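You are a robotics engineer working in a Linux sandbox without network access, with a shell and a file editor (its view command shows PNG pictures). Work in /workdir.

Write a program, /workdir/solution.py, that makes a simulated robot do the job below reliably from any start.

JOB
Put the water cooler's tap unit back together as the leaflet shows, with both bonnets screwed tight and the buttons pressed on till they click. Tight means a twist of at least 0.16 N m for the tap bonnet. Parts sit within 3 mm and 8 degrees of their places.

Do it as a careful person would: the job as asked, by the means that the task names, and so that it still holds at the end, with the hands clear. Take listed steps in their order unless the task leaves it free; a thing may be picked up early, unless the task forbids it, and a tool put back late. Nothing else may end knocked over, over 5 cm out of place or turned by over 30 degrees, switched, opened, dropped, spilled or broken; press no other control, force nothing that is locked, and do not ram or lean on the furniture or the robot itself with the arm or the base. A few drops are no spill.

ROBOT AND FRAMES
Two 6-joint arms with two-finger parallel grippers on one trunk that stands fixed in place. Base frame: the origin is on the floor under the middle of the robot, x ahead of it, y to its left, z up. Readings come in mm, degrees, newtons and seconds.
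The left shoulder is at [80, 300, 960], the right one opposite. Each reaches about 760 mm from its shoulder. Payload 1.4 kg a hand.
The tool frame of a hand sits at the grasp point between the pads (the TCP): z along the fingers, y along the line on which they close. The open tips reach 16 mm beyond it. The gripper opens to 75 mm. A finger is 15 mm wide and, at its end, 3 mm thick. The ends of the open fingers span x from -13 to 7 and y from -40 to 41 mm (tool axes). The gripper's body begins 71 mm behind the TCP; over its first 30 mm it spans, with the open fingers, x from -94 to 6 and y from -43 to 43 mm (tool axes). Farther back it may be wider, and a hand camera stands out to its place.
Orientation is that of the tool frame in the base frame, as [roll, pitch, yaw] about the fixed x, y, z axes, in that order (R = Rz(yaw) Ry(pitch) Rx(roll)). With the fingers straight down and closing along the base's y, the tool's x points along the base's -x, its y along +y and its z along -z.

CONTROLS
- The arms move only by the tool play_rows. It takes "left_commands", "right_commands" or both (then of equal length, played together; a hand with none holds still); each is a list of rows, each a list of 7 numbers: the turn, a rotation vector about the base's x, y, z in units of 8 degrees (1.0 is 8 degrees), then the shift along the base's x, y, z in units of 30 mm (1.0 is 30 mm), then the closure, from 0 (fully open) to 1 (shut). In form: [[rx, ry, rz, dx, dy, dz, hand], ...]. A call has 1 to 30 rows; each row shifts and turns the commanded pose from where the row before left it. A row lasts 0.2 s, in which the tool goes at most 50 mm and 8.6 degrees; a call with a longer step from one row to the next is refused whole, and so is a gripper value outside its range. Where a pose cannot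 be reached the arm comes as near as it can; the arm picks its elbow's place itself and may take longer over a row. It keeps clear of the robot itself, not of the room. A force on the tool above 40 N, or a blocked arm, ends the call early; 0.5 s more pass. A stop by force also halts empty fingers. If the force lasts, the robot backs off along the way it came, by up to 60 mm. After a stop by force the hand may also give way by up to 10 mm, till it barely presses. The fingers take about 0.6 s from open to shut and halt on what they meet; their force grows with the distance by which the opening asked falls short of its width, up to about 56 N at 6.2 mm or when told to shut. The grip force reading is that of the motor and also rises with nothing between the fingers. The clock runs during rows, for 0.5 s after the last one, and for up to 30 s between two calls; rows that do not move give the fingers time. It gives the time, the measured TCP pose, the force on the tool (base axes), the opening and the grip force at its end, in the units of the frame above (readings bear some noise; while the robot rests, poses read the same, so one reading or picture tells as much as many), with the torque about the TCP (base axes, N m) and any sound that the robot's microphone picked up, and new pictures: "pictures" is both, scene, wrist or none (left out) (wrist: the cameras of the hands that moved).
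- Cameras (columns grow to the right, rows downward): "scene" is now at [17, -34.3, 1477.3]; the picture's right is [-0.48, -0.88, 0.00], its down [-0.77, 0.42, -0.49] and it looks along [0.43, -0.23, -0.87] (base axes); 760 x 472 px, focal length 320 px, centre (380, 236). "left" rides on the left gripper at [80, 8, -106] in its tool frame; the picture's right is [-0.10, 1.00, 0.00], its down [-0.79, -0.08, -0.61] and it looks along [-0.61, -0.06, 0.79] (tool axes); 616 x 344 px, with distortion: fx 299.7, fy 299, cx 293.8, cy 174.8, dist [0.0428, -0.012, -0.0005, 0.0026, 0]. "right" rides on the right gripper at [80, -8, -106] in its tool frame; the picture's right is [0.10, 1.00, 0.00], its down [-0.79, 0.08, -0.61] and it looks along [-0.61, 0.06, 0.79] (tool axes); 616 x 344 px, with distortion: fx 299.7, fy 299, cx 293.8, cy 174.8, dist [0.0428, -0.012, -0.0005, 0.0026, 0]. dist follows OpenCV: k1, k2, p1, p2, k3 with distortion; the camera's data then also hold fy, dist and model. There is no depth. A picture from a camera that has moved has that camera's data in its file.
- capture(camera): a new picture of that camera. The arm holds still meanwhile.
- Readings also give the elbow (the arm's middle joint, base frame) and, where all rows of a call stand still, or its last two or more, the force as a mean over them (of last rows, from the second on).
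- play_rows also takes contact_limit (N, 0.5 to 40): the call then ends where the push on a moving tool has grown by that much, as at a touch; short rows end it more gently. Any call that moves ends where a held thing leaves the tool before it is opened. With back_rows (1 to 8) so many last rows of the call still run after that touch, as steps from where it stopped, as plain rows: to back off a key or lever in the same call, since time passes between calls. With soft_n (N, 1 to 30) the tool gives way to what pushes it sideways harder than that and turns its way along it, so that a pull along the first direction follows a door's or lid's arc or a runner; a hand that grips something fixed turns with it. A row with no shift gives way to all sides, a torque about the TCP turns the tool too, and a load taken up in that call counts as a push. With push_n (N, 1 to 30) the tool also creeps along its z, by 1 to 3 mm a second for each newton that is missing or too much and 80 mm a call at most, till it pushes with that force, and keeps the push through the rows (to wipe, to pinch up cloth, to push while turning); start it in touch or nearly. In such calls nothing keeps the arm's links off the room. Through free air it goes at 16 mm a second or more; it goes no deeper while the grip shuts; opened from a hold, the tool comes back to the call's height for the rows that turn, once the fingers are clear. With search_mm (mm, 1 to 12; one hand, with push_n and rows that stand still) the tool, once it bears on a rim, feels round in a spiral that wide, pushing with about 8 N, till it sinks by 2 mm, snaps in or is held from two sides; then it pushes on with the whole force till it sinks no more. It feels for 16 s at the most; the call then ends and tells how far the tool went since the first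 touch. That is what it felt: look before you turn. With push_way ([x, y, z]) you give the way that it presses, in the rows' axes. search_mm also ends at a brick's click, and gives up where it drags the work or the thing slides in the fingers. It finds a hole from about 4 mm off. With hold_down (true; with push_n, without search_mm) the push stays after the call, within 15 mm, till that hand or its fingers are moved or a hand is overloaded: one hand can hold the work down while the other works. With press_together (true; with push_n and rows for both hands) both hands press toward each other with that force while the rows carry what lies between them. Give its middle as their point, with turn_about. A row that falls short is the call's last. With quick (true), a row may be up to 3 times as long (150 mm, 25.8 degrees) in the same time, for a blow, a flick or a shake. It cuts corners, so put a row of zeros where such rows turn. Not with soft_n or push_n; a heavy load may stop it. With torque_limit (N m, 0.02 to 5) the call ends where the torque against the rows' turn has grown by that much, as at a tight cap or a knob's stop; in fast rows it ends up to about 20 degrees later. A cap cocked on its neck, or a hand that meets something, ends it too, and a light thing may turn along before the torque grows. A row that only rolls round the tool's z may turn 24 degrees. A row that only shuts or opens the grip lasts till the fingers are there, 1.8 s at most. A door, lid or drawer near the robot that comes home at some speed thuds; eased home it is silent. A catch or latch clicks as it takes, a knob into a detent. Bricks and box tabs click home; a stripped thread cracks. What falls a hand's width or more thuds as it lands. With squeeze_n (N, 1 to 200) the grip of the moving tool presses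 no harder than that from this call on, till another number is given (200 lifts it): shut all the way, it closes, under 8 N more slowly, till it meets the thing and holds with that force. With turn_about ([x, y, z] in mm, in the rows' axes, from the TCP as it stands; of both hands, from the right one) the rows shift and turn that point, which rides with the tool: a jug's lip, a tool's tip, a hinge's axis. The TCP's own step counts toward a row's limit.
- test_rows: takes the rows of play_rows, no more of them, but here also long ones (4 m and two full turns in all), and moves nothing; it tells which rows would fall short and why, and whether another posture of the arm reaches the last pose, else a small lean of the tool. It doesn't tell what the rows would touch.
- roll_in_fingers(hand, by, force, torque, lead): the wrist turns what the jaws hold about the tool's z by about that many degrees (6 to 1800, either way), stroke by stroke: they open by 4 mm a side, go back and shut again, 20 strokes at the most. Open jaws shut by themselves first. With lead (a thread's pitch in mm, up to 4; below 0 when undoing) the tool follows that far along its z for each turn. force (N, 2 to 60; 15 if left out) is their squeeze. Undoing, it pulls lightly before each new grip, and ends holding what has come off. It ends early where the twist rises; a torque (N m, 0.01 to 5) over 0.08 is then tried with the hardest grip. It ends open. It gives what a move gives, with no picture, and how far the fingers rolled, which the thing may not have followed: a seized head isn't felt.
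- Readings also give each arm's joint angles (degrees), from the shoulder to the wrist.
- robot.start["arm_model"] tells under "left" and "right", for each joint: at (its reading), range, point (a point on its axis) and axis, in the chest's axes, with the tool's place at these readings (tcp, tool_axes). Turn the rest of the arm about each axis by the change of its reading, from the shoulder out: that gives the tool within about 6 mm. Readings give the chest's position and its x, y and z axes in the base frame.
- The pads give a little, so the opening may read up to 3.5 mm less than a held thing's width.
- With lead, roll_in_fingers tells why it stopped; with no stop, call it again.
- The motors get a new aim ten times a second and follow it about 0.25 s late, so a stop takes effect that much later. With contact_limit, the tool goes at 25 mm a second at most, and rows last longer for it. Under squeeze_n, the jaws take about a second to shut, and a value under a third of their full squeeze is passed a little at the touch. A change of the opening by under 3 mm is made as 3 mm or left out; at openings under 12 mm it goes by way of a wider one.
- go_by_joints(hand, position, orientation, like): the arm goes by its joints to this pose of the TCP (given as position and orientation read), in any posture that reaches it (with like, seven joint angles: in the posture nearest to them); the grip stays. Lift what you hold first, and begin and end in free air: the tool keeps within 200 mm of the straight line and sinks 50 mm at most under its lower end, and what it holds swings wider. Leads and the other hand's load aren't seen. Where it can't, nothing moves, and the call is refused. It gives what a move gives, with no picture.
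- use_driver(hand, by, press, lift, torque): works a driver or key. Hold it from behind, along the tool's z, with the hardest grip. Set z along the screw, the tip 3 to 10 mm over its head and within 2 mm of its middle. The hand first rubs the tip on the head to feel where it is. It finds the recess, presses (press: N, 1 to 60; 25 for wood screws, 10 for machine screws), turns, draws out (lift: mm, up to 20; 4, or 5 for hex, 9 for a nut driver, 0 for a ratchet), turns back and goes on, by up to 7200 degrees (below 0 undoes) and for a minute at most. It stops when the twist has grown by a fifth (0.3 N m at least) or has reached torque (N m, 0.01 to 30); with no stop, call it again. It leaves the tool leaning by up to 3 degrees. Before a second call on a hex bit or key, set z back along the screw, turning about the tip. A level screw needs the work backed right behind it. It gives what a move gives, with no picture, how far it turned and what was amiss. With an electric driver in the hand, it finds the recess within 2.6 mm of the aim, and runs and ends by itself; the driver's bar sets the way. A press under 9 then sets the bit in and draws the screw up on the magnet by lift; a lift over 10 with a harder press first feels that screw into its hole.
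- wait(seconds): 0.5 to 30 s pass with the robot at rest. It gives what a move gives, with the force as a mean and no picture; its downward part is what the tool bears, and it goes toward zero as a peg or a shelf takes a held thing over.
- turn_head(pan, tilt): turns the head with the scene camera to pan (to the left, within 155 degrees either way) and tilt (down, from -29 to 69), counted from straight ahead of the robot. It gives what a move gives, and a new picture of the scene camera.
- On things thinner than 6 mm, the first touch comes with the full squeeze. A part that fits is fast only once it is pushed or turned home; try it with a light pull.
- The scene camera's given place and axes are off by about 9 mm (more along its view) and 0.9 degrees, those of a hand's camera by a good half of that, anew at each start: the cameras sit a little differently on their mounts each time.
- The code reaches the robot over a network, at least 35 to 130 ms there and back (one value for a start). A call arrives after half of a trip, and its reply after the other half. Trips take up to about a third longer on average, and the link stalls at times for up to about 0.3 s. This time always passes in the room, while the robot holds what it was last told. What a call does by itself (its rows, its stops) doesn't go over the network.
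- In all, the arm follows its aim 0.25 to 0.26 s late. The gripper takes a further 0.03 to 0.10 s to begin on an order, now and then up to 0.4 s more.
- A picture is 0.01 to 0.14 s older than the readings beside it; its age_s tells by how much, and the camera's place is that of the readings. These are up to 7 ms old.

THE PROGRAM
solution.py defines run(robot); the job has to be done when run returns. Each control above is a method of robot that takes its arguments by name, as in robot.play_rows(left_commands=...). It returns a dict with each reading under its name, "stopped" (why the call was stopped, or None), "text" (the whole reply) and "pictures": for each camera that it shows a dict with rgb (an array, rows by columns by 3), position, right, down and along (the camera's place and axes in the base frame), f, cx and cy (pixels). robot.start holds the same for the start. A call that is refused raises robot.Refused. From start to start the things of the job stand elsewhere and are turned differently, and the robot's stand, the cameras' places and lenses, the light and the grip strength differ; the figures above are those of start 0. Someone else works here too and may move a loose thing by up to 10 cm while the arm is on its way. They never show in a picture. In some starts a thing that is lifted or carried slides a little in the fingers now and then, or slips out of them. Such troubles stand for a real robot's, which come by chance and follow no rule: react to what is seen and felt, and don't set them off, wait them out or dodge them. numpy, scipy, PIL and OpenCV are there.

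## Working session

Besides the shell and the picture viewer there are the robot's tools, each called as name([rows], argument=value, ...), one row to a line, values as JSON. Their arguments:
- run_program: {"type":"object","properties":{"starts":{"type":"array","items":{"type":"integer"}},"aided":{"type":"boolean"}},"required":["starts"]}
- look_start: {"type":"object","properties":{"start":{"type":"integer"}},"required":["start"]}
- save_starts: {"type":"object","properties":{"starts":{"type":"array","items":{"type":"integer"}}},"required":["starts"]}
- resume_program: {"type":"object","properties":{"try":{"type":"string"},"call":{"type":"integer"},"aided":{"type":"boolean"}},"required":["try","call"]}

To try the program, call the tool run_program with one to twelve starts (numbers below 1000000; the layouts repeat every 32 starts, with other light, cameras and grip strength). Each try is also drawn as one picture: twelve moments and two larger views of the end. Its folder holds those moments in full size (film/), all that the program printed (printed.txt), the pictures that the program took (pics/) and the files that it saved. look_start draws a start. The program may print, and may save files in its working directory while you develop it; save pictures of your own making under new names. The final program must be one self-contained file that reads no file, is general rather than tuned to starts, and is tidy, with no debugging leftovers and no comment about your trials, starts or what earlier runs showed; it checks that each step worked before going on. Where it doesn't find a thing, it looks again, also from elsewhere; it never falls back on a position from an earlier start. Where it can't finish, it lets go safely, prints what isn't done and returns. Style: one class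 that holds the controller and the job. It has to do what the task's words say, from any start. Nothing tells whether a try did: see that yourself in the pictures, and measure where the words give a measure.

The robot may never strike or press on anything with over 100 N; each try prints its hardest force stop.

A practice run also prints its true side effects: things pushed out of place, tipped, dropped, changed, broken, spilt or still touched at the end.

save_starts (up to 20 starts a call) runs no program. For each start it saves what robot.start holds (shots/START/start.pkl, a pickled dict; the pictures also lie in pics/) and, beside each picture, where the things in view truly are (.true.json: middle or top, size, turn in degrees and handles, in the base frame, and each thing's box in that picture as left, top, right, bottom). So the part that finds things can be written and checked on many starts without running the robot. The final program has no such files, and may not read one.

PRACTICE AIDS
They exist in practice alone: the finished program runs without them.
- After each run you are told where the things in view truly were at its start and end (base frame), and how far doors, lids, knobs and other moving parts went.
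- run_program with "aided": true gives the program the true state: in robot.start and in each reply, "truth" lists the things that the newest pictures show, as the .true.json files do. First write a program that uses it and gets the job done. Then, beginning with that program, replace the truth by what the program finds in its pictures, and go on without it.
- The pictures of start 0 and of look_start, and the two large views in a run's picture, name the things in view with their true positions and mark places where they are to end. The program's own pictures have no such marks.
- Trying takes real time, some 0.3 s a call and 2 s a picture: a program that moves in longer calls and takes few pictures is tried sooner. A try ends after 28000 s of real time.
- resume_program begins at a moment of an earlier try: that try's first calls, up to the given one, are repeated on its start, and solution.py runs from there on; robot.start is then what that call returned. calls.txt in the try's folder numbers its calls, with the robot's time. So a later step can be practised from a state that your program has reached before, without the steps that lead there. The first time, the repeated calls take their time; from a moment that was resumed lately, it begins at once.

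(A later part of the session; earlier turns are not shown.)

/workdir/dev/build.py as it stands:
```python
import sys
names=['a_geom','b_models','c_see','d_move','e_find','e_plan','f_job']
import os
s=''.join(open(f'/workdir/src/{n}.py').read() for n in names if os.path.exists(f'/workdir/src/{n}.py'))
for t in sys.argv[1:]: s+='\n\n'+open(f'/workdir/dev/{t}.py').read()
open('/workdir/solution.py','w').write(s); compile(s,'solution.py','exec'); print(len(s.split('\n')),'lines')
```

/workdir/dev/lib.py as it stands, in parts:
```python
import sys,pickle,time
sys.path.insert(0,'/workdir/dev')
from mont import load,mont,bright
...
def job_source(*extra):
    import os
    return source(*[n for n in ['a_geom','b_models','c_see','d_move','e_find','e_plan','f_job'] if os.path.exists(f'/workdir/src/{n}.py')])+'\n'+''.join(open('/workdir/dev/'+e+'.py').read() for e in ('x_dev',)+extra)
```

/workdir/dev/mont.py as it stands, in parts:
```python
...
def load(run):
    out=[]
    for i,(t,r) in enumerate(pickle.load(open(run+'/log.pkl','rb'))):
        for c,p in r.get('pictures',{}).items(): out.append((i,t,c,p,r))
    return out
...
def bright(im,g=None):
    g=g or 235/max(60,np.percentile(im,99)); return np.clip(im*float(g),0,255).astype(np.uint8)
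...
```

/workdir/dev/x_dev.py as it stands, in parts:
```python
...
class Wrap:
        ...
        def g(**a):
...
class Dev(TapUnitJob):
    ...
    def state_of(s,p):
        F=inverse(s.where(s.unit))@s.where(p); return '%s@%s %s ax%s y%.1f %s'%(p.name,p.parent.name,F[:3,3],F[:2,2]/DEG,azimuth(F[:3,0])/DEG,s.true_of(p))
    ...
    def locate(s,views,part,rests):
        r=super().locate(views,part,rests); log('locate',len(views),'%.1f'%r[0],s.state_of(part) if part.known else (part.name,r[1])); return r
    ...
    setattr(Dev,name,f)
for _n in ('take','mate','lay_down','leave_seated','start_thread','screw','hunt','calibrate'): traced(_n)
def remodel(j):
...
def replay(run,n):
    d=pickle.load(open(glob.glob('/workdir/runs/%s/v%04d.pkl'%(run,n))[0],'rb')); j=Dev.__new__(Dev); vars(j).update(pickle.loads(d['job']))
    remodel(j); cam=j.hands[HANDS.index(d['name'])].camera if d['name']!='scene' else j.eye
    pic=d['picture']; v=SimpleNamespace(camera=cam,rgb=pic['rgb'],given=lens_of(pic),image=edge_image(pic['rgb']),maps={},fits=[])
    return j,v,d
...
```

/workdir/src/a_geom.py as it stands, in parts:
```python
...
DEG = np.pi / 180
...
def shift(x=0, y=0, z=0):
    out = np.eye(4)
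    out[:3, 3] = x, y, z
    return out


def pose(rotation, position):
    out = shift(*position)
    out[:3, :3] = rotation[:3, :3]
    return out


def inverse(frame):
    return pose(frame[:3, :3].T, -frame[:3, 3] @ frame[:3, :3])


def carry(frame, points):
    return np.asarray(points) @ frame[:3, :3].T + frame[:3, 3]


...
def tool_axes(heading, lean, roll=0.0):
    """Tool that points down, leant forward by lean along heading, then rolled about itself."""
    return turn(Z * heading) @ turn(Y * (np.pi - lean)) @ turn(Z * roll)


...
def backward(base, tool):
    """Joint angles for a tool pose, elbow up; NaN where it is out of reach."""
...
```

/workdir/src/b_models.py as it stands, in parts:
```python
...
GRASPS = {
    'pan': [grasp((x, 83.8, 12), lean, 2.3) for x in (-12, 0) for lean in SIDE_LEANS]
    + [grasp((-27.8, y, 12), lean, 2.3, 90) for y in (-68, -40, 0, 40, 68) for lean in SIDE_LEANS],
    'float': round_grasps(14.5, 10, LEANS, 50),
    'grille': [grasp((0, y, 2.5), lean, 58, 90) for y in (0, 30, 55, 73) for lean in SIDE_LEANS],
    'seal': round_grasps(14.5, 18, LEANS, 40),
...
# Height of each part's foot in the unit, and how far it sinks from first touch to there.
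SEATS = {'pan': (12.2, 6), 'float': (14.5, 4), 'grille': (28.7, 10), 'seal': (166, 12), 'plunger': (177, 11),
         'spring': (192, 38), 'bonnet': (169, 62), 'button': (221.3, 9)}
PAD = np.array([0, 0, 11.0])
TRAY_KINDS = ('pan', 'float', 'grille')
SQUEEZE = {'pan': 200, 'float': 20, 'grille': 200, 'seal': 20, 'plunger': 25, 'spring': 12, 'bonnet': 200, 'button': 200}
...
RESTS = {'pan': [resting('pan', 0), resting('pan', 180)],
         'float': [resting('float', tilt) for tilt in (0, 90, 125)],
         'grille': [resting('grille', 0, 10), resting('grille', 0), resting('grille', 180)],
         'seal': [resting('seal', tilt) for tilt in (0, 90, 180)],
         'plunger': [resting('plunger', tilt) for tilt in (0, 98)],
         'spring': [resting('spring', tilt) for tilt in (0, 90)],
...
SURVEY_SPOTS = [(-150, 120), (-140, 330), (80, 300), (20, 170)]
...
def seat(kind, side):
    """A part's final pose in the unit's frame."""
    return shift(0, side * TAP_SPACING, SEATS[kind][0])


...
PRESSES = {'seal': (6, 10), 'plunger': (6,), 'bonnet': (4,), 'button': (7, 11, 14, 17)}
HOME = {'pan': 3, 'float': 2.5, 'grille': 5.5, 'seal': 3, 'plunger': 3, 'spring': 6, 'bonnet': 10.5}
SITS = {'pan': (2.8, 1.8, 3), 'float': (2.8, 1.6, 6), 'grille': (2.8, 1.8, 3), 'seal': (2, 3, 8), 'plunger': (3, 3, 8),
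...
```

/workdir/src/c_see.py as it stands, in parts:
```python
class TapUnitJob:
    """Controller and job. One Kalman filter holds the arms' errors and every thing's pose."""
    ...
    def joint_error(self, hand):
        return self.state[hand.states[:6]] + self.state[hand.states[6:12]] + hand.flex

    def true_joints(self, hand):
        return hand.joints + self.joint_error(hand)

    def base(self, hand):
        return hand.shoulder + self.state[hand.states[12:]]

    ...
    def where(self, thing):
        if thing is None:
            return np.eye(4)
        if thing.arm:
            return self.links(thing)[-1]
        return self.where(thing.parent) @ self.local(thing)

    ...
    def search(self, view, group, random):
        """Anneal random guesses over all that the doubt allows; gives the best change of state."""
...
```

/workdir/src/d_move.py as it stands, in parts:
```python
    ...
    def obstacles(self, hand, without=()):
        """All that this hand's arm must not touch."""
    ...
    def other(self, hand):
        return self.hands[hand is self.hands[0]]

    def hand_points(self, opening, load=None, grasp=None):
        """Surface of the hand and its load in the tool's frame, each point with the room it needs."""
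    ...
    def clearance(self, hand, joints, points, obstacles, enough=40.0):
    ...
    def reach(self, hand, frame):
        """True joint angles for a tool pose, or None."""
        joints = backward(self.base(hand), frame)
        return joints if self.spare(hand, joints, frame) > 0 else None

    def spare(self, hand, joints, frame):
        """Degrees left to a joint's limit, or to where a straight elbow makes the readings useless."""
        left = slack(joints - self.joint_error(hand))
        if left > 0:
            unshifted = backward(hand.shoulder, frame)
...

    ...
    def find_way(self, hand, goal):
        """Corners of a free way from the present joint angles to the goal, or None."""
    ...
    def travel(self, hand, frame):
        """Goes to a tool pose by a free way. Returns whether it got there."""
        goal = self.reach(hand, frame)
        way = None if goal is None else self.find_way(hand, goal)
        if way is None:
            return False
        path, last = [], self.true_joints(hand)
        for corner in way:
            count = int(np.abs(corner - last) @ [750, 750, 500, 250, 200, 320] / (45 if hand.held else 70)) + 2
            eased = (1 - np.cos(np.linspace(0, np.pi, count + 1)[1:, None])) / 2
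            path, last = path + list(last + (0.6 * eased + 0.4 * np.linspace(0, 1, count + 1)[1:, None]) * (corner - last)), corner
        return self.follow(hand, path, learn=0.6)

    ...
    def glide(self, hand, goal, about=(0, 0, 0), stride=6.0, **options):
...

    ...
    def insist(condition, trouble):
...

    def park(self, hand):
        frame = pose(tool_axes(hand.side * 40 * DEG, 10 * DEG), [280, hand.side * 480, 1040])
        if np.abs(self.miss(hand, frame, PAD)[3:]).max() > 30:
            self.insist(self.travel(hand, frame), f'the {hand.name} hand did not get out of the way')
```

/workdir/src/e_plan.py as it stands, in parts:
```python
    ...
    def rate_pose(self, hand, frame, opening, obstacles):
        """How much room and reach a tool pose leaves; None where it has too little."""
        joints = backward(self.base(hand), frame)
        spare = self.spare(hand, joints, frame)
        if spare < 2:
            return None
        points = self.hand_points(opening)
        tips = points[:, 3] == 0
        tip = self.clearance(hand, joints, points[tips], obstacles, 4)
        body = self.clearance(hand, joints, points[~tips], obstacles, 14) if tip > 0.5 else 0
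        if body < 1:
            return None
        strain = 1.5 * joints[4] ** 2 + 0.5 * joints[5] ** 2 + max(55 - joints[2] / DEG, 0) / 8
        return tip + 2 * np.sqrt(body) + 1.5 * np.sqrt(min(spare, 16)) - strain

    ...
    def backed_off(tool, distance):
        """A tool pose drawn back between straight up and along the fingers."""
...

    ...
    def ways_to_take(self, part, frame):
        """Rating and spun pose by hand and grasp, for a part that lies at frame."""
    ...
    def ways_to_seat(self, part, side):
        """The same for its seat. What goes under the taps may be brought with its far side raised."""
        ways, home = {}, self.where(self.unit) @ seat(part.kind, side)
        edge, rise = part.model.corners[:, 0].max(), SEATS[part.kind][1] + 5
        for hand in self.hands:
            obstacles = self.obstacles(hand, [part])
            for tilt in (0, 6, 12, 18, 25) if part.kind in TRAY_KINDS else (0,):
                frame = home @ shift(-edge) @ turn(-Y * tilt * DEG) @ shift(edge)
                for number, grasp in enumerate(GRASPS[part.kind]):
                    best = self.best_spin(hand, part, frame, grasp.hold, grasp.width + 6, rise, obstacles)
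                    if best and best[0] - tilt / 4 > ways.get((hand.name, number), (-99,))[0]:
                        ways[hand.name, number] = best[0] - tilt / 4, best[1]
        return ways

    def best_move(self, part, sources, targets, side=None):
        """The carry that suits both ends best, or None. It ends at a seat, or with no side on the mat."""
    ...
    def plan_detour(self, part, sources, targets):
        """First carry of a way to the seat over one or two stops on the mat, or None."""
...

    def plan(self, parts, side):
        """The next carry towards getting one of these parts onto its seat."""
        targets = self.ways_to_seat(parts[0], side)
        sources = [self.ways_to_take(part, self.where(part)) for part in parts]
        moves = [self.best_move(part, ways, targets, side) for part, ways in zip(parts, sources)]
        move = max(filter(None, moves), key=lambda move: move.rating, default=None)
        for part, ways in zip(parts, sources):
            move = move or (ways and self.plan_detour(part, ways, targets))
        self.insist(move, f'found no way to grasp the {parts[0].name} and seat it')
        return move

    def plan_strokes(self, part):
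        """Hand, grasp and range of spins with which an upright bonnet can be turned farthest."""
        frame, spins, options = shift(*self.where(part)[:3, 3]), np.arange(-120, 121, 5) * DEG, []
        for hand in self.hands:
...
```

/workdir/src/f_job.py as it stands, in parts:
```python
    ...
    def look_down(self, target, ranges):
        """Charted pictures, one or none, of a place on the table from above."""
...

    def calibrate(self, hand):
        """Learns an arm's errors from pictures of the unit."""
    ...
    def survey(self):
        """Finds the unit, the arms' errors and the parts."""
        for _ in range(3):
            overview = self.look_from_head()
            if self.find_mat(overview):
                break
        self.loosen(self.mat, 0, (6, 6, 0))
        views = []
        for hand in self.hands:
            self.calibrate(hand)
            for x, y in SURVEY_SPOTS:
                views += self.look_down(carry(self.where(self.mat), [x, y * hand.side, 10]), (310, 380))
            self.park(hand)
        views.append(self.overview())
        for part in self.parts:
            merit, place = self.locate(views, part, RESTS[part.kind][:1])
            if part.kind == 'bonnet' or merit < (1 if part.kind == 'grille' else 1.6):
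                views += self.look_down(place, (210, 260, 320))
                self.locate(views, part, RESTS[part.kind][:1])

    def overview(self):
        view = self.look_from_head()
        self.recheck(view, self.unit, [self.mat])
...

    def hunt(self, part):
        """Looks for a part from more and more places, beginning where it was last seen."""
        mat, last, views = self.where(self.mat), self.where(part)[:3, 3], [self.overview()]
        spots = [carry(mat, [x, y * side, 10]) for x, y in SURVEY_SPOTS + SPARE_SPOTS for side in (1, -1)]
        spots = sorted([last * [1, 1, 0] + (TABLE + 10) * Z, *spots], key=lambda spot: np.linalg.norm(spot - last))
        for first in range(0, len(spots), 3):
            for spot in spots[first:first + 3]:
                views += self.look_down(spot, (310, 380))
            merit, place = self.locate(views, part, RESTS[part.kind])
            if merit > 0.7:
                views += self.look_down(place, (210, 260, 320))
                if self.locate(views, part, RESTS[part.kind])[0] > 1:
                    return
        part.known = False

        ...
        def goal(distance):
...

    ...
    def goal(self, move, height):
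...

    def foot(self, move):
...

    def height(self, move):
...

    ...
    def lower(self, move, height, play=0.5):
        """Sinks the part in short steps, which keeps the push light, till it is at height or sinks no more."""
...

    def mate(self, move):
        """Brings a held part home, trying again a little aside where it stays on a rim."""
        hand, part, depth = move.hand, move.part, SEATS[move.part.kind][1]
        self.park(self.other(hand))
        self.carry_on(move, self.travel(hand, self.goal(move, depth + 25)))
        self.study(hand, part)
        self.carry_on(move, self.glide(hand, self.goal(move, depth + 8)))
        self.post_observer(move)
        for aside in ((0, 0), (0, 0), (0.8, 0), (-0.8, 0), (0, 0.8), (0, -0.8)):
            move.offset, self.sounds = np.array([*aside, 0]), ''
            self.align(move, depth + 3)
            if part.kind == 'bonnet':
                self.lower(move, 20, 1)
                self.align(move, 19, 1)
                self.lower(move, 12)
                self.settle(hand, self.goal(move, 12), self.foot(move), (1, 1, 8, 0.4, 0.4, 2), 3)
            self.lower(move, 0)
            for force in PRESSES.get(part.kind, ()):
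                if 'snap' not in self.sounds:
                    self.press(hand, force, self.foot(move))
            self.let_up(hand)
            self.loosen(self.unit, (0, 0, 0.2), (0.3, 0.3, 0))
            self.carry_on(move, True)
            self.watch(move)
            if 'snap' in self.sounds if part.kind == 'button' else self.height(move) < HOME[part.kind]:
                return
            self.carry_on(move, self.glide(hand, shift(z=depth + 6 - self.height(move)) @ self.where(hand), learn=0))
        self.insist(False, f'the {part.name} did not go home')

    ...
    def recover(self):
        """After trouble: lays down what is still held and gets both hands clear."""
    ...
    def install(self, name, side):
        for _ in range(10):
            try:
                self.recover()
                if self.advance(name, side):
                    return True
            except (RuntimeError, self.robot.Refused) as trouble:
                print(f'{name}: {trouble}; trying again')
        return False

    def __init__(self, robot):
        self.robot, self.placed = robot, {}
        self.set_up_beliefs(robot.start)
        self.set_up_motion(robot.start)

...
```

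View /tmp/a.png

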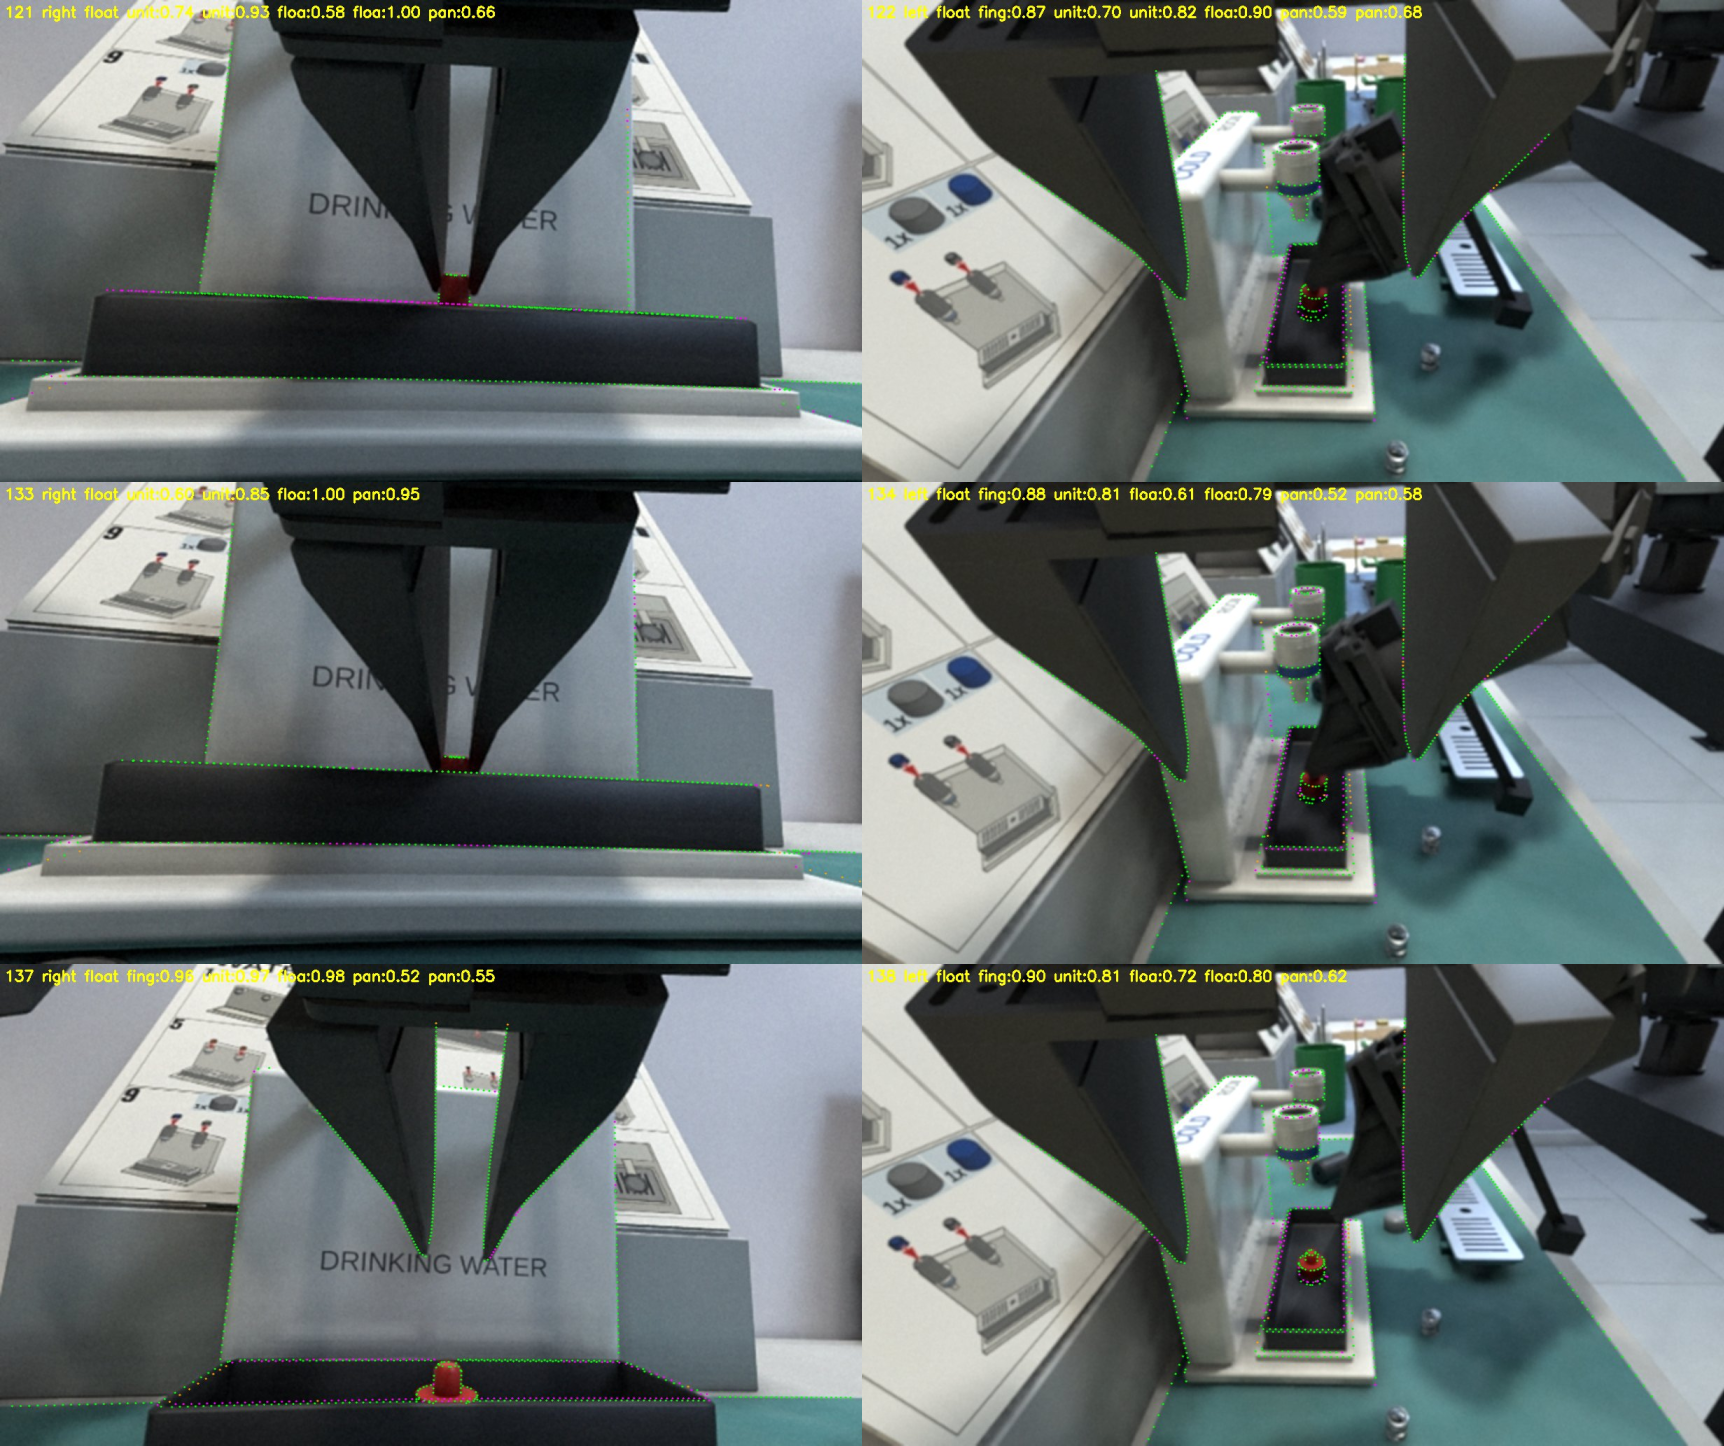

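```bash
cd /workdir; export OMP_NUM_THREADS=1 OPENBLAS_NUM_THREADS=1; cat > /tmp/t1.py <<'E'
import sys; sys.path.insert(0,'/workdir/dev')
from lib import *
exec(job_source())
log=print
j,v,d=replay('023_start0',95); j.robot=SimpleNamespace(truth=d['truth'],n=0)
p=[p for p in j.parts if p.name=='pan'][0]
print(j.state_of(p))
print('seat',{k:round(v[0],1) for k,v in j.ways_to_seat(p,0).items()})
print('take',{k:round(v[0],1) for k,v in j.ways_to_take(p,j.where(p)).items()})
h=j.hands[0]; g=GRASPS['pan'][8]; ob=j.obstacles(h,[p])
for op in (g.width+6,g.width+10):
  T=j.where(p)@g.hold
  for nm,F in (('at',T),('up',shift(z=15)@T),('b20',j.backed_off(T,20)),('b50',j.backed_off(T,50))):
    q=backward(j.base(h),F); P=j.hand_points(op); tips=P[:,3]==0
    print(op,nm,j.spare(h,q,F),j.clearance(h,q,P[tips],ob),j.clearance(h,q,P[~tips],ob))
j,v,d=replay('023_start31',11); j.robot=SimpleNamespace(truth=d['truth'],n=0)
for h in j.hands:
  print(h.name,h.joints/DEG,j.joint_error(h)/DEG,j.state[h.states[12:]])
  frame = pose(tool_axes(h.side * 40 * DEG, 10 * DEG), [280, h.side * 480, 1040])
  q=backward(j.base(h),frame); print(q/DEG,j.spare(h,q,frame), j.clearance(h,q,j.hand_points(75),j.obstacles(h)), j.clearance(h,j.true_joints(h),j.hand_points(75),j.obstacles(h)))
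E
python3 /tmp/t1.py; ls runs/023_start31/*.jpg; cat runs/023_start31/calls.txt | cut -c1-150
```

```text
pan@unit [-0.1  0.1 15.3] ax[-3.9 -0.1] y0.0 TRUE d[-2.1  0.1  0. ] tilt 6
seat {('left', 8): 14.3, ('left', 7): 12.9, ('left', 17): 10.5, ('left', 6): 10.6, ('left', 16): 11.0, ('left', 15): 8.8, ('right', 26): 11.7, ('right', 25): 10.9, ('right', 56): 9.5, ('right', 22): 12.0, ('right', 23): 11.5, ('right', 24): 11.0, ('right', 32): 11.3, ('right', 33): 11.2, ('right', 34): 10.5, ('right', 35): 10.5, ('right', 42): 8.7, ('right', 43): 9.6, ('right', 44): 9.3, ('right', 45): 8.1, ('right', 46): 9.0, ('right', 47): 9.4, ('right', 54): 6.9, ('right', 55): 9.0, ('right', 57): 9.8}
take {('left', 8): 14.0}
8.3 at 19.812336199608517 14.305120422322624 5.249059882638157
8.3 up 19.80962379467775 24.6733842289772 2.147453011396724
8.3 b20 19.91250032126077 30.21335677896252 11.151284480784906
8.3 b50 20.035175920978894 40.0 25.72312822996485
12.3 at 19.812336199608517 14.303169555743374 5.146312309529087
12.3 up 19.80962379467775 24.6733842289772 1.5648328352326377
12.3 b20 19.91250032126077 30.21335677896252 10.778654460591348
12.3 b50 20.035175920978894 40.0 25.489223837207746
left [38.5  2.7 87.4 79.2 -2.7 -3.5] [-0.4  0.4  0.2  0.1  2.2  1.1] [-0.4  7.7  2.1]
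[38.1  3.5 86.8 79.7 -0.3 -1.9] 6.3831209636867525 40.0 40.0
right [41.5 35.2 72.3 71.9 -0.2 -1.4] [ 0.  0.  0.  0.  0. -0.] [0. 0. 0.]
[-39.3   4.6  85.2  80.2   0.1   0.7] 5.765986606875383 40.0 40.0
runs/023_start31/o0003.jpg
runs/023_start31/o0005.jpg
runs/023_start31/o0007.jpg
runs/023_start31/o0011.jpg
1 2.7 s play_rows
2 5.7 s play_rows
3 7.0 s turn_head
4 12.8 s play_rows
5 12.9 s capture
6 16.3 s play_rows
7 16.4 s capture
8 23.2 s play_rows
9 24.0 s play_rows
10 29.6 s play_rows
11 29.7 s capture
```

```bash
cd /workdir; export OMP_NUM_THREADS=1; rm -f /tmp/a.png; python3 - <<'E'
import pickle,cv2,numpy as np,sys
sys.path.insert(0,'dev')
from mont import bright
ims=[]
for run,n in (('023_start8',41),('023_start8',96),('023_start8',57),('023_start0',50)):
    d=pickle.load(open(f'runs/{run}/v{n:04d}.pkl','rb')); im=bright(d['picture']['rgb'])[::-1,::-1]
    ims.append(cv2.resize(np.ascontiguousarray(im),None,fx=1.4,fy=1.4,interpolation=cv2.INTER_CUBIC))
cv2.imwrite('/tmp/a.png',np.vstack([np.hstack(ims[:2]),np.hstack(ims[2:])])[...,::-1])
E
grep -l grille shots/8/pics/*.true.json | head -1 | xargs python3 -c "
import json,sys
for t in json.load(open(sys.argv[1])):
    if 'grille' in t['name'] or 'pan' in t['name'] or 'float' in t['name']: print(t)
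"
```

```text
Traceback (most recent call last):
  File "<string>", line 4, in <module>
    if 'grille' in t['name'] or 'pan' in t['name'] or 'float' in t['name']: print(t)
                   ~^^^^^^^^
TypeError: string indices must be integers, not 'str'
```

View /tmp/a.png

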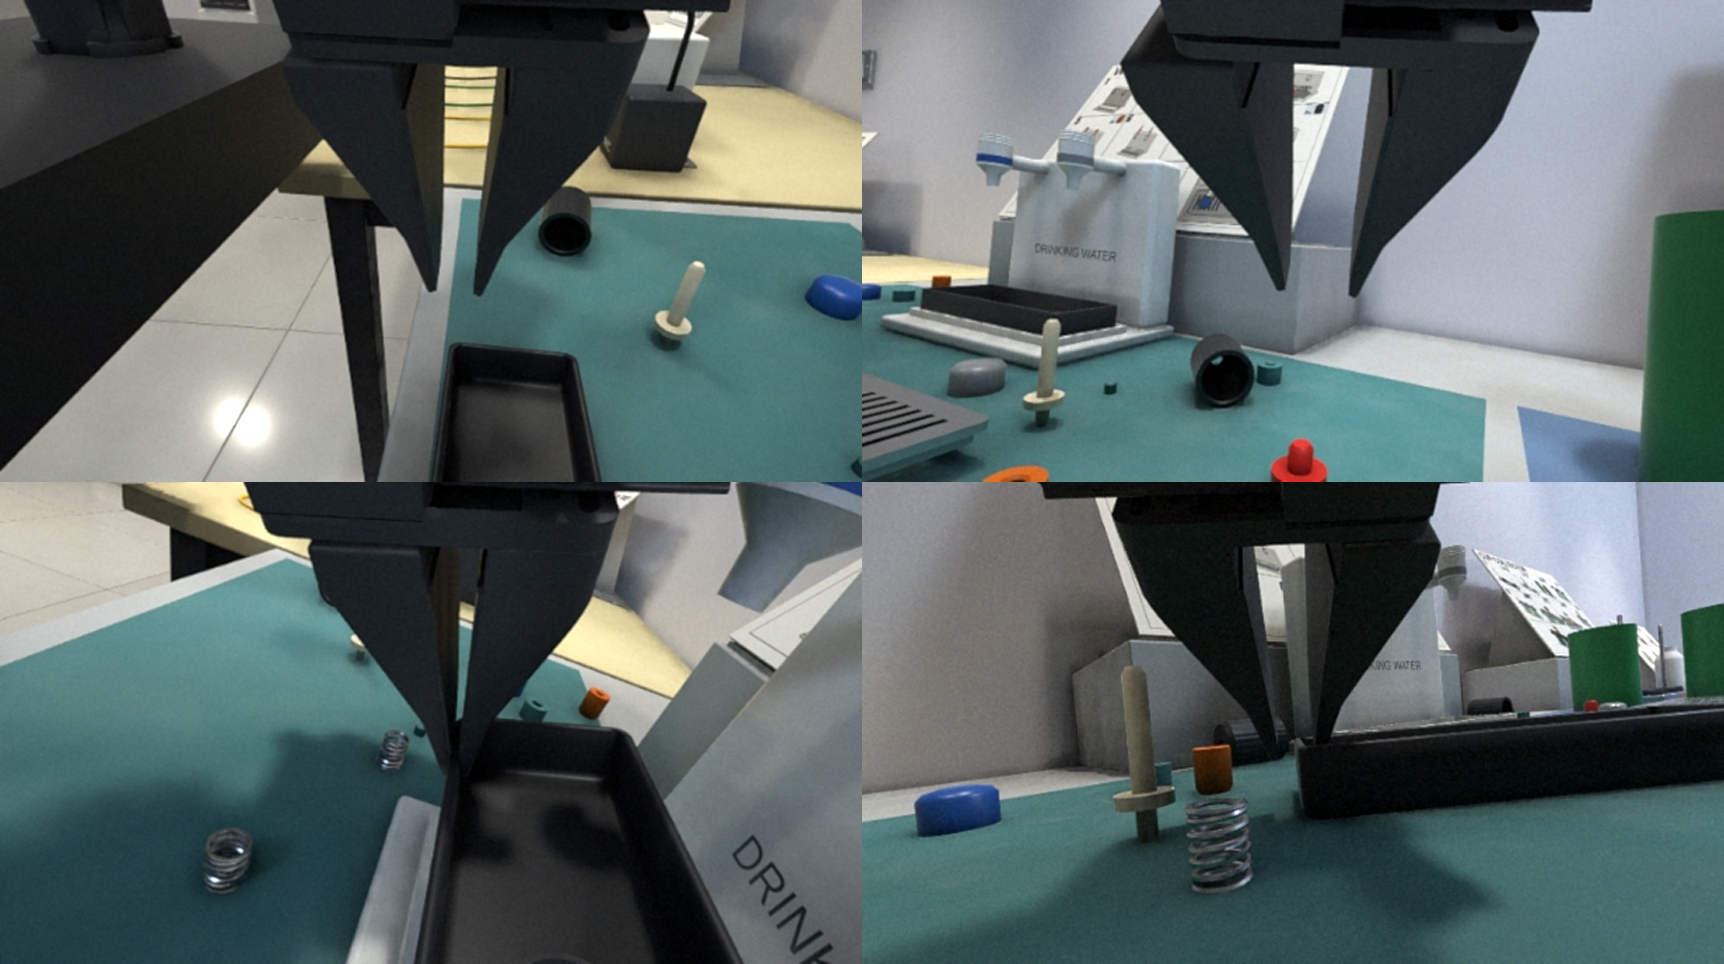

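```bash
cd /workdir; export OMP_NUM_THREADS=1; cat > dev/ed.py <<'E'
def sub(f,a,b,n=1):
    p='/workdir/'+(f if '/' in f else 'src/'+f)+'.py'; s=open(p).read()
    assert s.count(a)>=1,('NOT FOUND',f,a[:70]); assert n==0 or s.count(a)==n,('COUNT',s.count(a),f,a[:70])
    open(p,'w').write(s.replace(a,b))
def method(f,name,text):
    """replace whole method (or insert before method `name` if text defines another one too)"""
    import re
    p='/workdir/'+(f if '/' in f else 'src/'+f)+'.py'; s=open(p).read()
    m=re.search(r'(    @staticmethod\n)?    def %s\(.*?(?=\n\n    def |\n\n    @|\n\n    # ---|\Z)'%name,s,re.S); assert m,name
    open(p,'w').write(s[:m.start()]+text.strip('\n')+('\n' if m.end()==len(s) else '')+s[m.end():])
E
python3 - <<'E'
import sys; sys.path.insert(0,'dev')
from ed import *
sub('d_move','''        goal = self.reach(hand, frame)
        way = None if goal is None else self.find_way(hand, goal)
''','''        goal = self.reach(hand, frame)
        return goal is not None and self.go(hand, goal)

    def go(self, hand, joints):
        way = self.find_way(hand, joints)
''')
method('d_move','park','''
    def park(self, hand):
        joints = np.array([40 * hand.side, 3, 88, 72, 0, 0]) * DEG
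        if np.abs(hand.joints - joints).max() > 5 * DEG:
            self.insist(self.go(hand, joints + self.joint_error(hand)), f'the {hand.name} hand did not get out of the way')
''')
sub('b_models',"'float': (14.5, 4)","'float': (16.2, 3)")
sub('b_models',"HOME = {'pan': 3, 'float': 2.5,","HOME = {'pan': 3, 'float': 1.8,")
sub('e_plan',"for tilt in (0, 6, 12, 18, 25) if part.kind in TRAY_KINDS else (0,):","for tilt in TILTS.get(part.kind, (0,)):")
sub('b_models',"TRAY_KINDS = ('pan', 'float', 'grille')","TILTS = {'pan': (10, 14, 18, 23), 'float': (0, 3, 6, 12, 18), 'grille': (10, 14, 18, 23)}")
sub('e_plan','''        tip = self.clearance(hand, joints, points[tips], obstacles, 4)
        body = self.clearance(hand, joints, points[~tips], obstacles, 14) if tip > 0.5 else 0
''','''        tip = self.clearance(hand, joints, points[tips], obstacles, 4) + self.leeway / 3
        body = self.clearance(hand, joints, points[~tips], obstacles, 14) + self.leeway if tip > 0.5 else 0
''')
method('e_plan','plan','''
    def plan(self, parts, side):
        """The next carry towards getting one of these parts onto its seat."""
        for self.leeway in (0, 3):
            targets = self.ways_to_seat(parts[0], side)
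            sources = [self.ways_to_take(part, self.where(part)) for part in parts]
            moves = [self.best_move(part, ways, targets, side) for part, ways in zip(parts, sources)]
            move = max(filter(None, moves), key=lambda move: move.rating, default=None)
            for part, ways in zip(parts, sources):
                move = move or (ways and self.plan_detour(part, ways, targets))
            if move:
                return move
        return self.insist(False, f'found no way to grasp the {parts[0].name} and seat it')
''')
sub('f_job','''        views = []
        for hand in self.hands:
            self.calibrate(hand)
            for x, y in SURVEY_SPOTS:
                views += self.look_down(carry(self.where(self.mat), [x, y * hand.side, 10]), (310, 380))
            self.park(hand)
        views.append(self.overview())
''','''        views = []
        for hand in self.hands:
            self.park(self.other(hand))
            self.calibrate(hand)
        for side, (x, y) in product((-1, 1), SURVEY_SPOTS):
            views += self.look_down(carry(self.where(self.mat), [x, y * side, 10]), (310, 380))
        views.append(self.overview())
''')
sub('f_job','''                self.locate(views, part, RESTS[part.kind][:1])

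''','''                self.locate(views, part, RESTS[part.kind][:1])
        for part in self.parts:
            if not part.known:
                self.hunt(part, views)
        self.surveyed = True

''')
sub('f_job','def hunt(self, part):','def hunt(self, part, views=()):')
sub('f_job','self.where(part)[:3, 3], [self.overview()]','self.where(part)[:3, 3], [*views] or [self.overview()]')
sub('f_job','''            move.offset, self.sounds = np.array([*aside, 0]), \'\'
''','''            move.offset, self.sounds = np.array([2.0 if big else aside[0], aside[1], 0]), \'\'
''')
sub('f_job','''        hand, part, depth = move.hand, move.part, SEATS[move.part.kind][1]
''','''        hand, part, depth, big = move.hand, move.part, SEATS[move.part.kind][1], move.part.model.radius > 50
''')
sub('f_job','''            self.lower(move, 0)
            for force''','''            self.lower(move, 0)
            if big:
                self.tuck(move)
            for force''')
sub('f_job','''else self.height(move) < HOME[part.kind]:''','''else self.gap(move) < HOME[part.kind]:''')
sub('f_job','''    def mate(self, move):''','''    def tuck(self, move):
        """Draws a tilted tray forward till its low edge lies against the rim, so that it will fall in squarely."""
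        move.offset[0] = -3
        self.glide(move.hand, self.goal(move, self.height(move) - 1.5), self.foot(move), 2, learn=0)

    def gap(self, move):
        """How far the higher end of a part is above its seat."""
        corners = carry(inverse(self.where(self.unit)) @ self.where(move.part), move.part.model.corners)
        left = corners[:, 1] > corners[:, 1].mean()
        return max(corners[left, 2].min(), corners[~left, 2].min()) - SEATS[move.part.kind][0]

    def mate(self, move):''')
sub('f_job',"self.robot, self.placed = robot, {}","self.robot, self.placed, self.surveyed, self.leeway = robot, {}, False, 0")
sub('f_job','''                self.recover()
                if self.advance''','''                self.recover()
                if not self.surveyed:
                    self.survey()
                if self.advance''')
sub('dev/x_dev',"for _n in ('take',","""def _gap(s,move):
    g=TapUnitJob.gap(s,move); log('gap %.1f'%g); return g
Dev.gap=_gap
for _n in ('tuck','take',""")
E
python3 dev/build.py x_dev x_e1
```

```text
1895 lines
```

run_program(starts=[0,8,31,4], aided=true)

```text
start 0: the program ran to its end; ended at 769 s after 469 calls; force stops 0; side effects: ct grille is still touched; picture: runs/024_start0/film.png
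truly, at the start (base frame, mm): tap seal middle [565.0, 106.0, 751.0], turned -132.0 degrees; tap plunger middle [505.0, 157.0, 766.0], turned -169.0 degrees; tap spring middle [456.0, 158.0, 748.0], turned -100.0 degrees; tap seal middle [406.0, -385.0, 751.0], turned 129.0 degrees; tap plunger middle [372.0, -343.0, 766.0], turned 73.0 degrees; tap spring middle [500.0, -284.0, 748.0], turned -3.0 degrees; drip pan middle [452.0, 33.0, 752.0], turned 54.0 degrees; drip float middle [507.0, -236.0, 752.0], turned 45.0 degrees; drip grille middle [435.0, -225.0, 755.0], turned -90.0 degrees; tap bonnet middle [652.0, 32.0, 757.0], turned -96.0 degrees; blue tap button middle [605.0, 199.0, 748.0], turned -157.0 degrees; tap bonnet middle [651.0, -333.0, 757.0], turned -178.0 degrees; grey tap button middle [530.0, -377.0, 748.0], turned 10.0 degrees; yellow lead middle [318.0, 425.0, 743.0]; yellow plug middle [439.0, 377.0, 745.0], turned -90.0 degrees; cup tube middle [458.0, -615.0, 805.0], turned -90.0 degrees
truly, at the end (base frame, mm): tap seal middle [565.0, 106.0, 751.0], turned -132.0 degrees; tap plunger middle [505.0, 157.0, 766.0], turned -169.0 degrees; tap spring middle [456.0, 158.0, 748.0], turned -100.0 degrees; tap seal middle [406.0, -385.0, 751.0], turned 129.0 degrees; tap plunger middle [372.0, -343.0, 766.0], turned 73.0 degrees; tap spring middle [500.0, -284.0, 748.0], turned -3.0 degrees; drip pan middle [593.0, -119.0, 764.0], turned 90.0 degrees; drip float middle [593.0, -119.0, 768.0], turned 24.0 degrees; drip grille middle [588.0, -121.0, 831.0], turned 89.0 degrees; tap bonnet middle [652.0, 32.0, 757.0], turned -96.0 degrees; blue tap button middle [605.0, 199.0, 748.0], turned -157.0 degrees; tap bonnet middle [651.0, -333.0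, 757.0], turned -178.0 degrees; grey tap button middle [530.0, -377.0, 748.0], turned 10.0 degrees; cooler tap unit middle [610.0, -120.0, 829.0], turned -90.0 degrees; tap unit leaflet middle [794.0, -120.0, 973.0], turned -90.0 degrees; cup tube middle [602.0, -615.0, 805.0], turned -90.0 degrees
the grille did not go home
found no place to lay the grille down
found no place to lay the grille down
calls 469 cpu 142

start 8: the program ran to its end; ended at 505 s after 351 calls; force stops 0; side effects: none; picture: runs/024_start8/film.png
truly, at the start (base frame, mm): tap seal middle [574.0, 257.0, 751.0], turned -32.0 degrees; tap plunger middle [389.0, 208.0, 766.0], turned -66.0 degrees; tap spring middle [399.0, 27.0, 748.0], turned 65.0 degrees; tap seal middle [337.0, -266.0, 751.0], turned -172.0 degrees; tap plunger middle [397.0, -194.0, 766.0], turned -122.0 degrees; tap spring middle [435.0, 110.0, 748.0], turned 180.0 degrees; drip pan middle [301.0, 89.0, 752.0], turned -91.0 degrees; drip float middle [402.0, -333.0, 752.0], turned 91.0 degrees; drip grille middle [335.0, -125.0, 755.0], turned -90.0 degrees; tap bonnet middle [348.0, 306.0, 757.0], turned -101.0 degrees; blue tap button middle [501.0, 251.0, 748.0], turned 72.0 degrees; tap bonnet middle [480.0, -240.0, 757.0], turned -137.0 degrees; grey tap button middle [408.0, -121.0, 748.0], turned 159.0 degrees; cooler tap unit middle [510.0, -20.0, 829.0], turned -90.0 degrees; yellow plug middle [339.0, 477.0, 745.0], turned -90.0 degrees; tap unit leaflet middle [690.0, -16.0, 973.0], turned -90.0 degrees
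truly, at the end (base frame, mm): tap seal middle [574.0, 257.0, 751.0], turned -32.0 degrees; tap plunger middle [389.0, 208.0, 766.0], turned -66.0 degrees; tap spring middle [399.0, 27.0, 748.0], turned 65.0 degrees; tap seal middle [337.0, -266.0, 751.0], turned -172.0 degrees; tap plunger middle [397.0, -194.0, 766.0], turned -122.0 degrees; tap spring middle [435.0, 110.0, 748.0], turned 180.0 degrees; drip pan middle [494.0, -19.0, 764.0], turned -90.0 degrees; drip float middle [493.0, -20.0, 768.0], turned 76.0 degrees; drip grille middle [476.0, -25.0, 777.0], turned -88.0 degrees; tap bonnet middle [348.0, 306.0, 757.0], turned -101.0 degrees; blue tap button middle [501.0, 251.0, 748.0], turned 72.0 degrees; tap bonnet middle [480.0, -240.0, 757.0], turned -137.0 degrees; grey tap button middle [408.0, -121.0, 748.0], turned 159.0 degrees; cooler tap unit middle [510.0, -20.0, 829.0], turned -90.0 degrees; tap unit leaflet middle [690.0, -16.0, 973.0], turned -90.0 degrees; yellow plug middle [339.0, 477.0, 745.0], turned -90.0 degrees
the grille sits askew
the grille sits askew
the grille has moved
calls 351 cpu 51

start 31: the program ran to its end; ended at 68 s after 32 calls; force stops 0; side effects: none; picture: runs/024_start31/film.png
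truly, at the start (base frame, mm): tap seal middle [446.0, -135.0, 751.0], turned -152.0 degrees; tap plunger middle [411.0, 117.0, 766.0], turned 0.0 degrees; tap spring middle [324.0, 67.0, 748.0], turned 21.0 degrees; tap seal middle [582.0, -490.0, 751.0], turned -151.0 degrees; tap plunger middle [626.0, -335.0, 766.0], turned -118.0 degrees; tap spring middle [479.0, -362.0, 748.0], turned -1.0 degrees; drip pan middle [398.0, -3.0, 752.0], turned -88.0 degrees; drip float middle [355.0, -364.0, 752.0], turned 93.0 degrees; drip grille middle [385.0, -225.0, 755.0], turned -90.0 degrees; tap bonnet middle [552.0, 81.0, 757.0], turned -112.0 degrees; blue tap button middle [558.0, 12.0, 748.0], turned -86.0 degrees; tap bonnet middle [550.0, -322.0, 757.0], turned 92.0 degrees; grey tap button middle [408.0, -346.0, 748.0], turned 80.0 degrees; yellow plug middle [389.0, 377.0, 745.0], turned -90.0 degrees; yellow lead middle [268.0, 425.0, 743.0]; yellow plug middle [389.0, 473.0, 745.0], turned -90.0 degrees
truly, at the end (base frame, mm): tap seal middle [446.0, -135.0, 751.0], turned -152.0 degrees; tap plunger middle [411.0, 117.0, 766.0], turned 0.0 degrees; tap spring middle [324.0, 67.0, 748.0], turned 21.0 degrees; tap seal middle [582.0, -490.0, 751.0], turned -151.0 degrees; tap plunger middle [626.0, -335.0, 766.0], turned -118.0 degrees; tap spring middle [479.0, -362.0, 748.0], turned -1.0 degrees; drip pan middle [398.0, -3.0, 752.0], turned -88.0 degrees; drip float middle [355.0, -364.0, 752.0], turned 93.0 degrees; drip grille middle [385.0, -225.0, 755.0], turned -90.0 degrees; tap bonnet middle [552.0, 81.0, 757.0], turned -112.0 degrees; blue tap button middle [558.0, 12.0, 748.0], turned -86.0 degrees; tap bonnet middle [550.0, -322.0, 757.0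], turned 92.0 degrees; grey tap button middle [408.0, -346.0, 748.0], turned 80.0 degrees; cup tube middle [408.0, -615.0, 805.0], turned -90.0 degrees; yellow lead middle [268.0, 425.0, 743.0]; yellow plug middle [389.0, 473.0, 745.0], turned -90.0 degrees
Traceback (most recent call last):
  File "solution.py", line 1876, in guarded
    try: f()
         ~^^
  File "solution.py", line 1885, in go
    j.survey()
    ~~~~~~~~^^
  File "solution.py", line 1406, in survey
    views.append(self.overview())
                 ~~~~~~~~~~~~~^^
  File "solution.py", line 1419, in overview
    self.recheck(view, self.unit, [self.mat])
    ~~~~~~~~~~~~^^^^^^^^^^^^^^^^^^^^^^^^^^^^^
  File "solution.py", line 1341, in recheck
    self.doubt[drift, drift] += (2 * DRIFT) ** 2 * view.camera.parent.arm
ValueError: non-broadcastable output operand with shape (1,) doesn't match the broadcast shape (6,)
calls 32 cpu 5

start 4: the program ran to its end; ended at 459 s after 277 calls; force stops 0; side effects: none; picture: runs/024_start4/film.png
truly, at the start (base frame, mm): tap seal middle [478.0, 256.0, 751.0], turned -165.0 degrees; tap plunger middle [594.0, 126.0, 766.0], turned -175.0 degrees; tap spring middle [687.0, 296.0, 748.0], turned -109.0 degrees; tap seal middle [477.0, -241.0, 751.0], turned -98.0 degrees; tap plunger middle [372.0, -50.0, 766.0], turned -142.0 degrees; tap spring middle [558.0, -337.0, 748.0], turned 134.0 degrees; drip pan middle [428.0, 107.0, 752.0], turned 63.0 degrees; drip float middle [508.0, -362.0, 752.0], turned -90.0 degrees; drip grille middle [435.0, -125.0, 755.0], turned -90.0 degrees; tap bonnet middle [561.0, 210.0, 757.0], turned 167.0 degrees; blue tap button middle [752.0, 217.0, 748.0], turned 32.0 degrees; tap bonnet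 middle [604.0, -180.0, 757.0], turned -79.0 degrees; grey tap button middle [700.0, -254.0, 748.0], turned -9.0 degrees; yellow lead middle [318.0, 525.0, 743.0]; cup tube middle [458.0, -515.0, 805.0], turned -90.0 degrees; yellow plug middle [439.0, 477.0, 745.0], turned -90.0 degrees
truly, at the end (base frame, mm): tap seal middle [478.0, 256.0, 751.0], turned -165.0 degrees; tap plunger middle [594.0, 126.0, 766.0], turned -175.0 degrees; tap spring middle [687.0, 296.0, 748.0], turned -109.0 degrees; tap seal middle [477.0, -241.0, 751.0], turned -98.0 degrees; tap plunger middle [372.0, -50.0, 766.0], turned -142.0 degrees; tap spring middle [558.0, -337.0, 748.0], turned 134.0 degrees; drip pan middle [593.0, -19.0, 764.0], turned 90.0 degrees; drip float middle [593.0, -19.0, 768.0], turned -81.0 degrees; drip grille middle [550.0, -20.0, 761.0], turned -90.0 degrees; tap bonnet middle [561.0, 210.0, 757.0], turned 167.0 degrees; blue tap button middle [752.0, 217.0, 748.0], turned 32.0 degrees; tap bonnet middle [604.0, -180.0, 757.0], turned -79.0 degrees; grey tap button middle [700.0, -254.0, 748.0], turned -9.0 degrees; cup tube middle [458.0, -515.0, 805.0], turned -90.0 degrees; yellow lead middle [318.0, 525.0, 743.0]; yellow plug middle [439.0, 477.0, 745.0], turned -90.0 degrees
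the grille fell off its seat
found no way to grasp the grille and seat it
found no way to grasp the grille and seat it
calls 277 cpu 63
```

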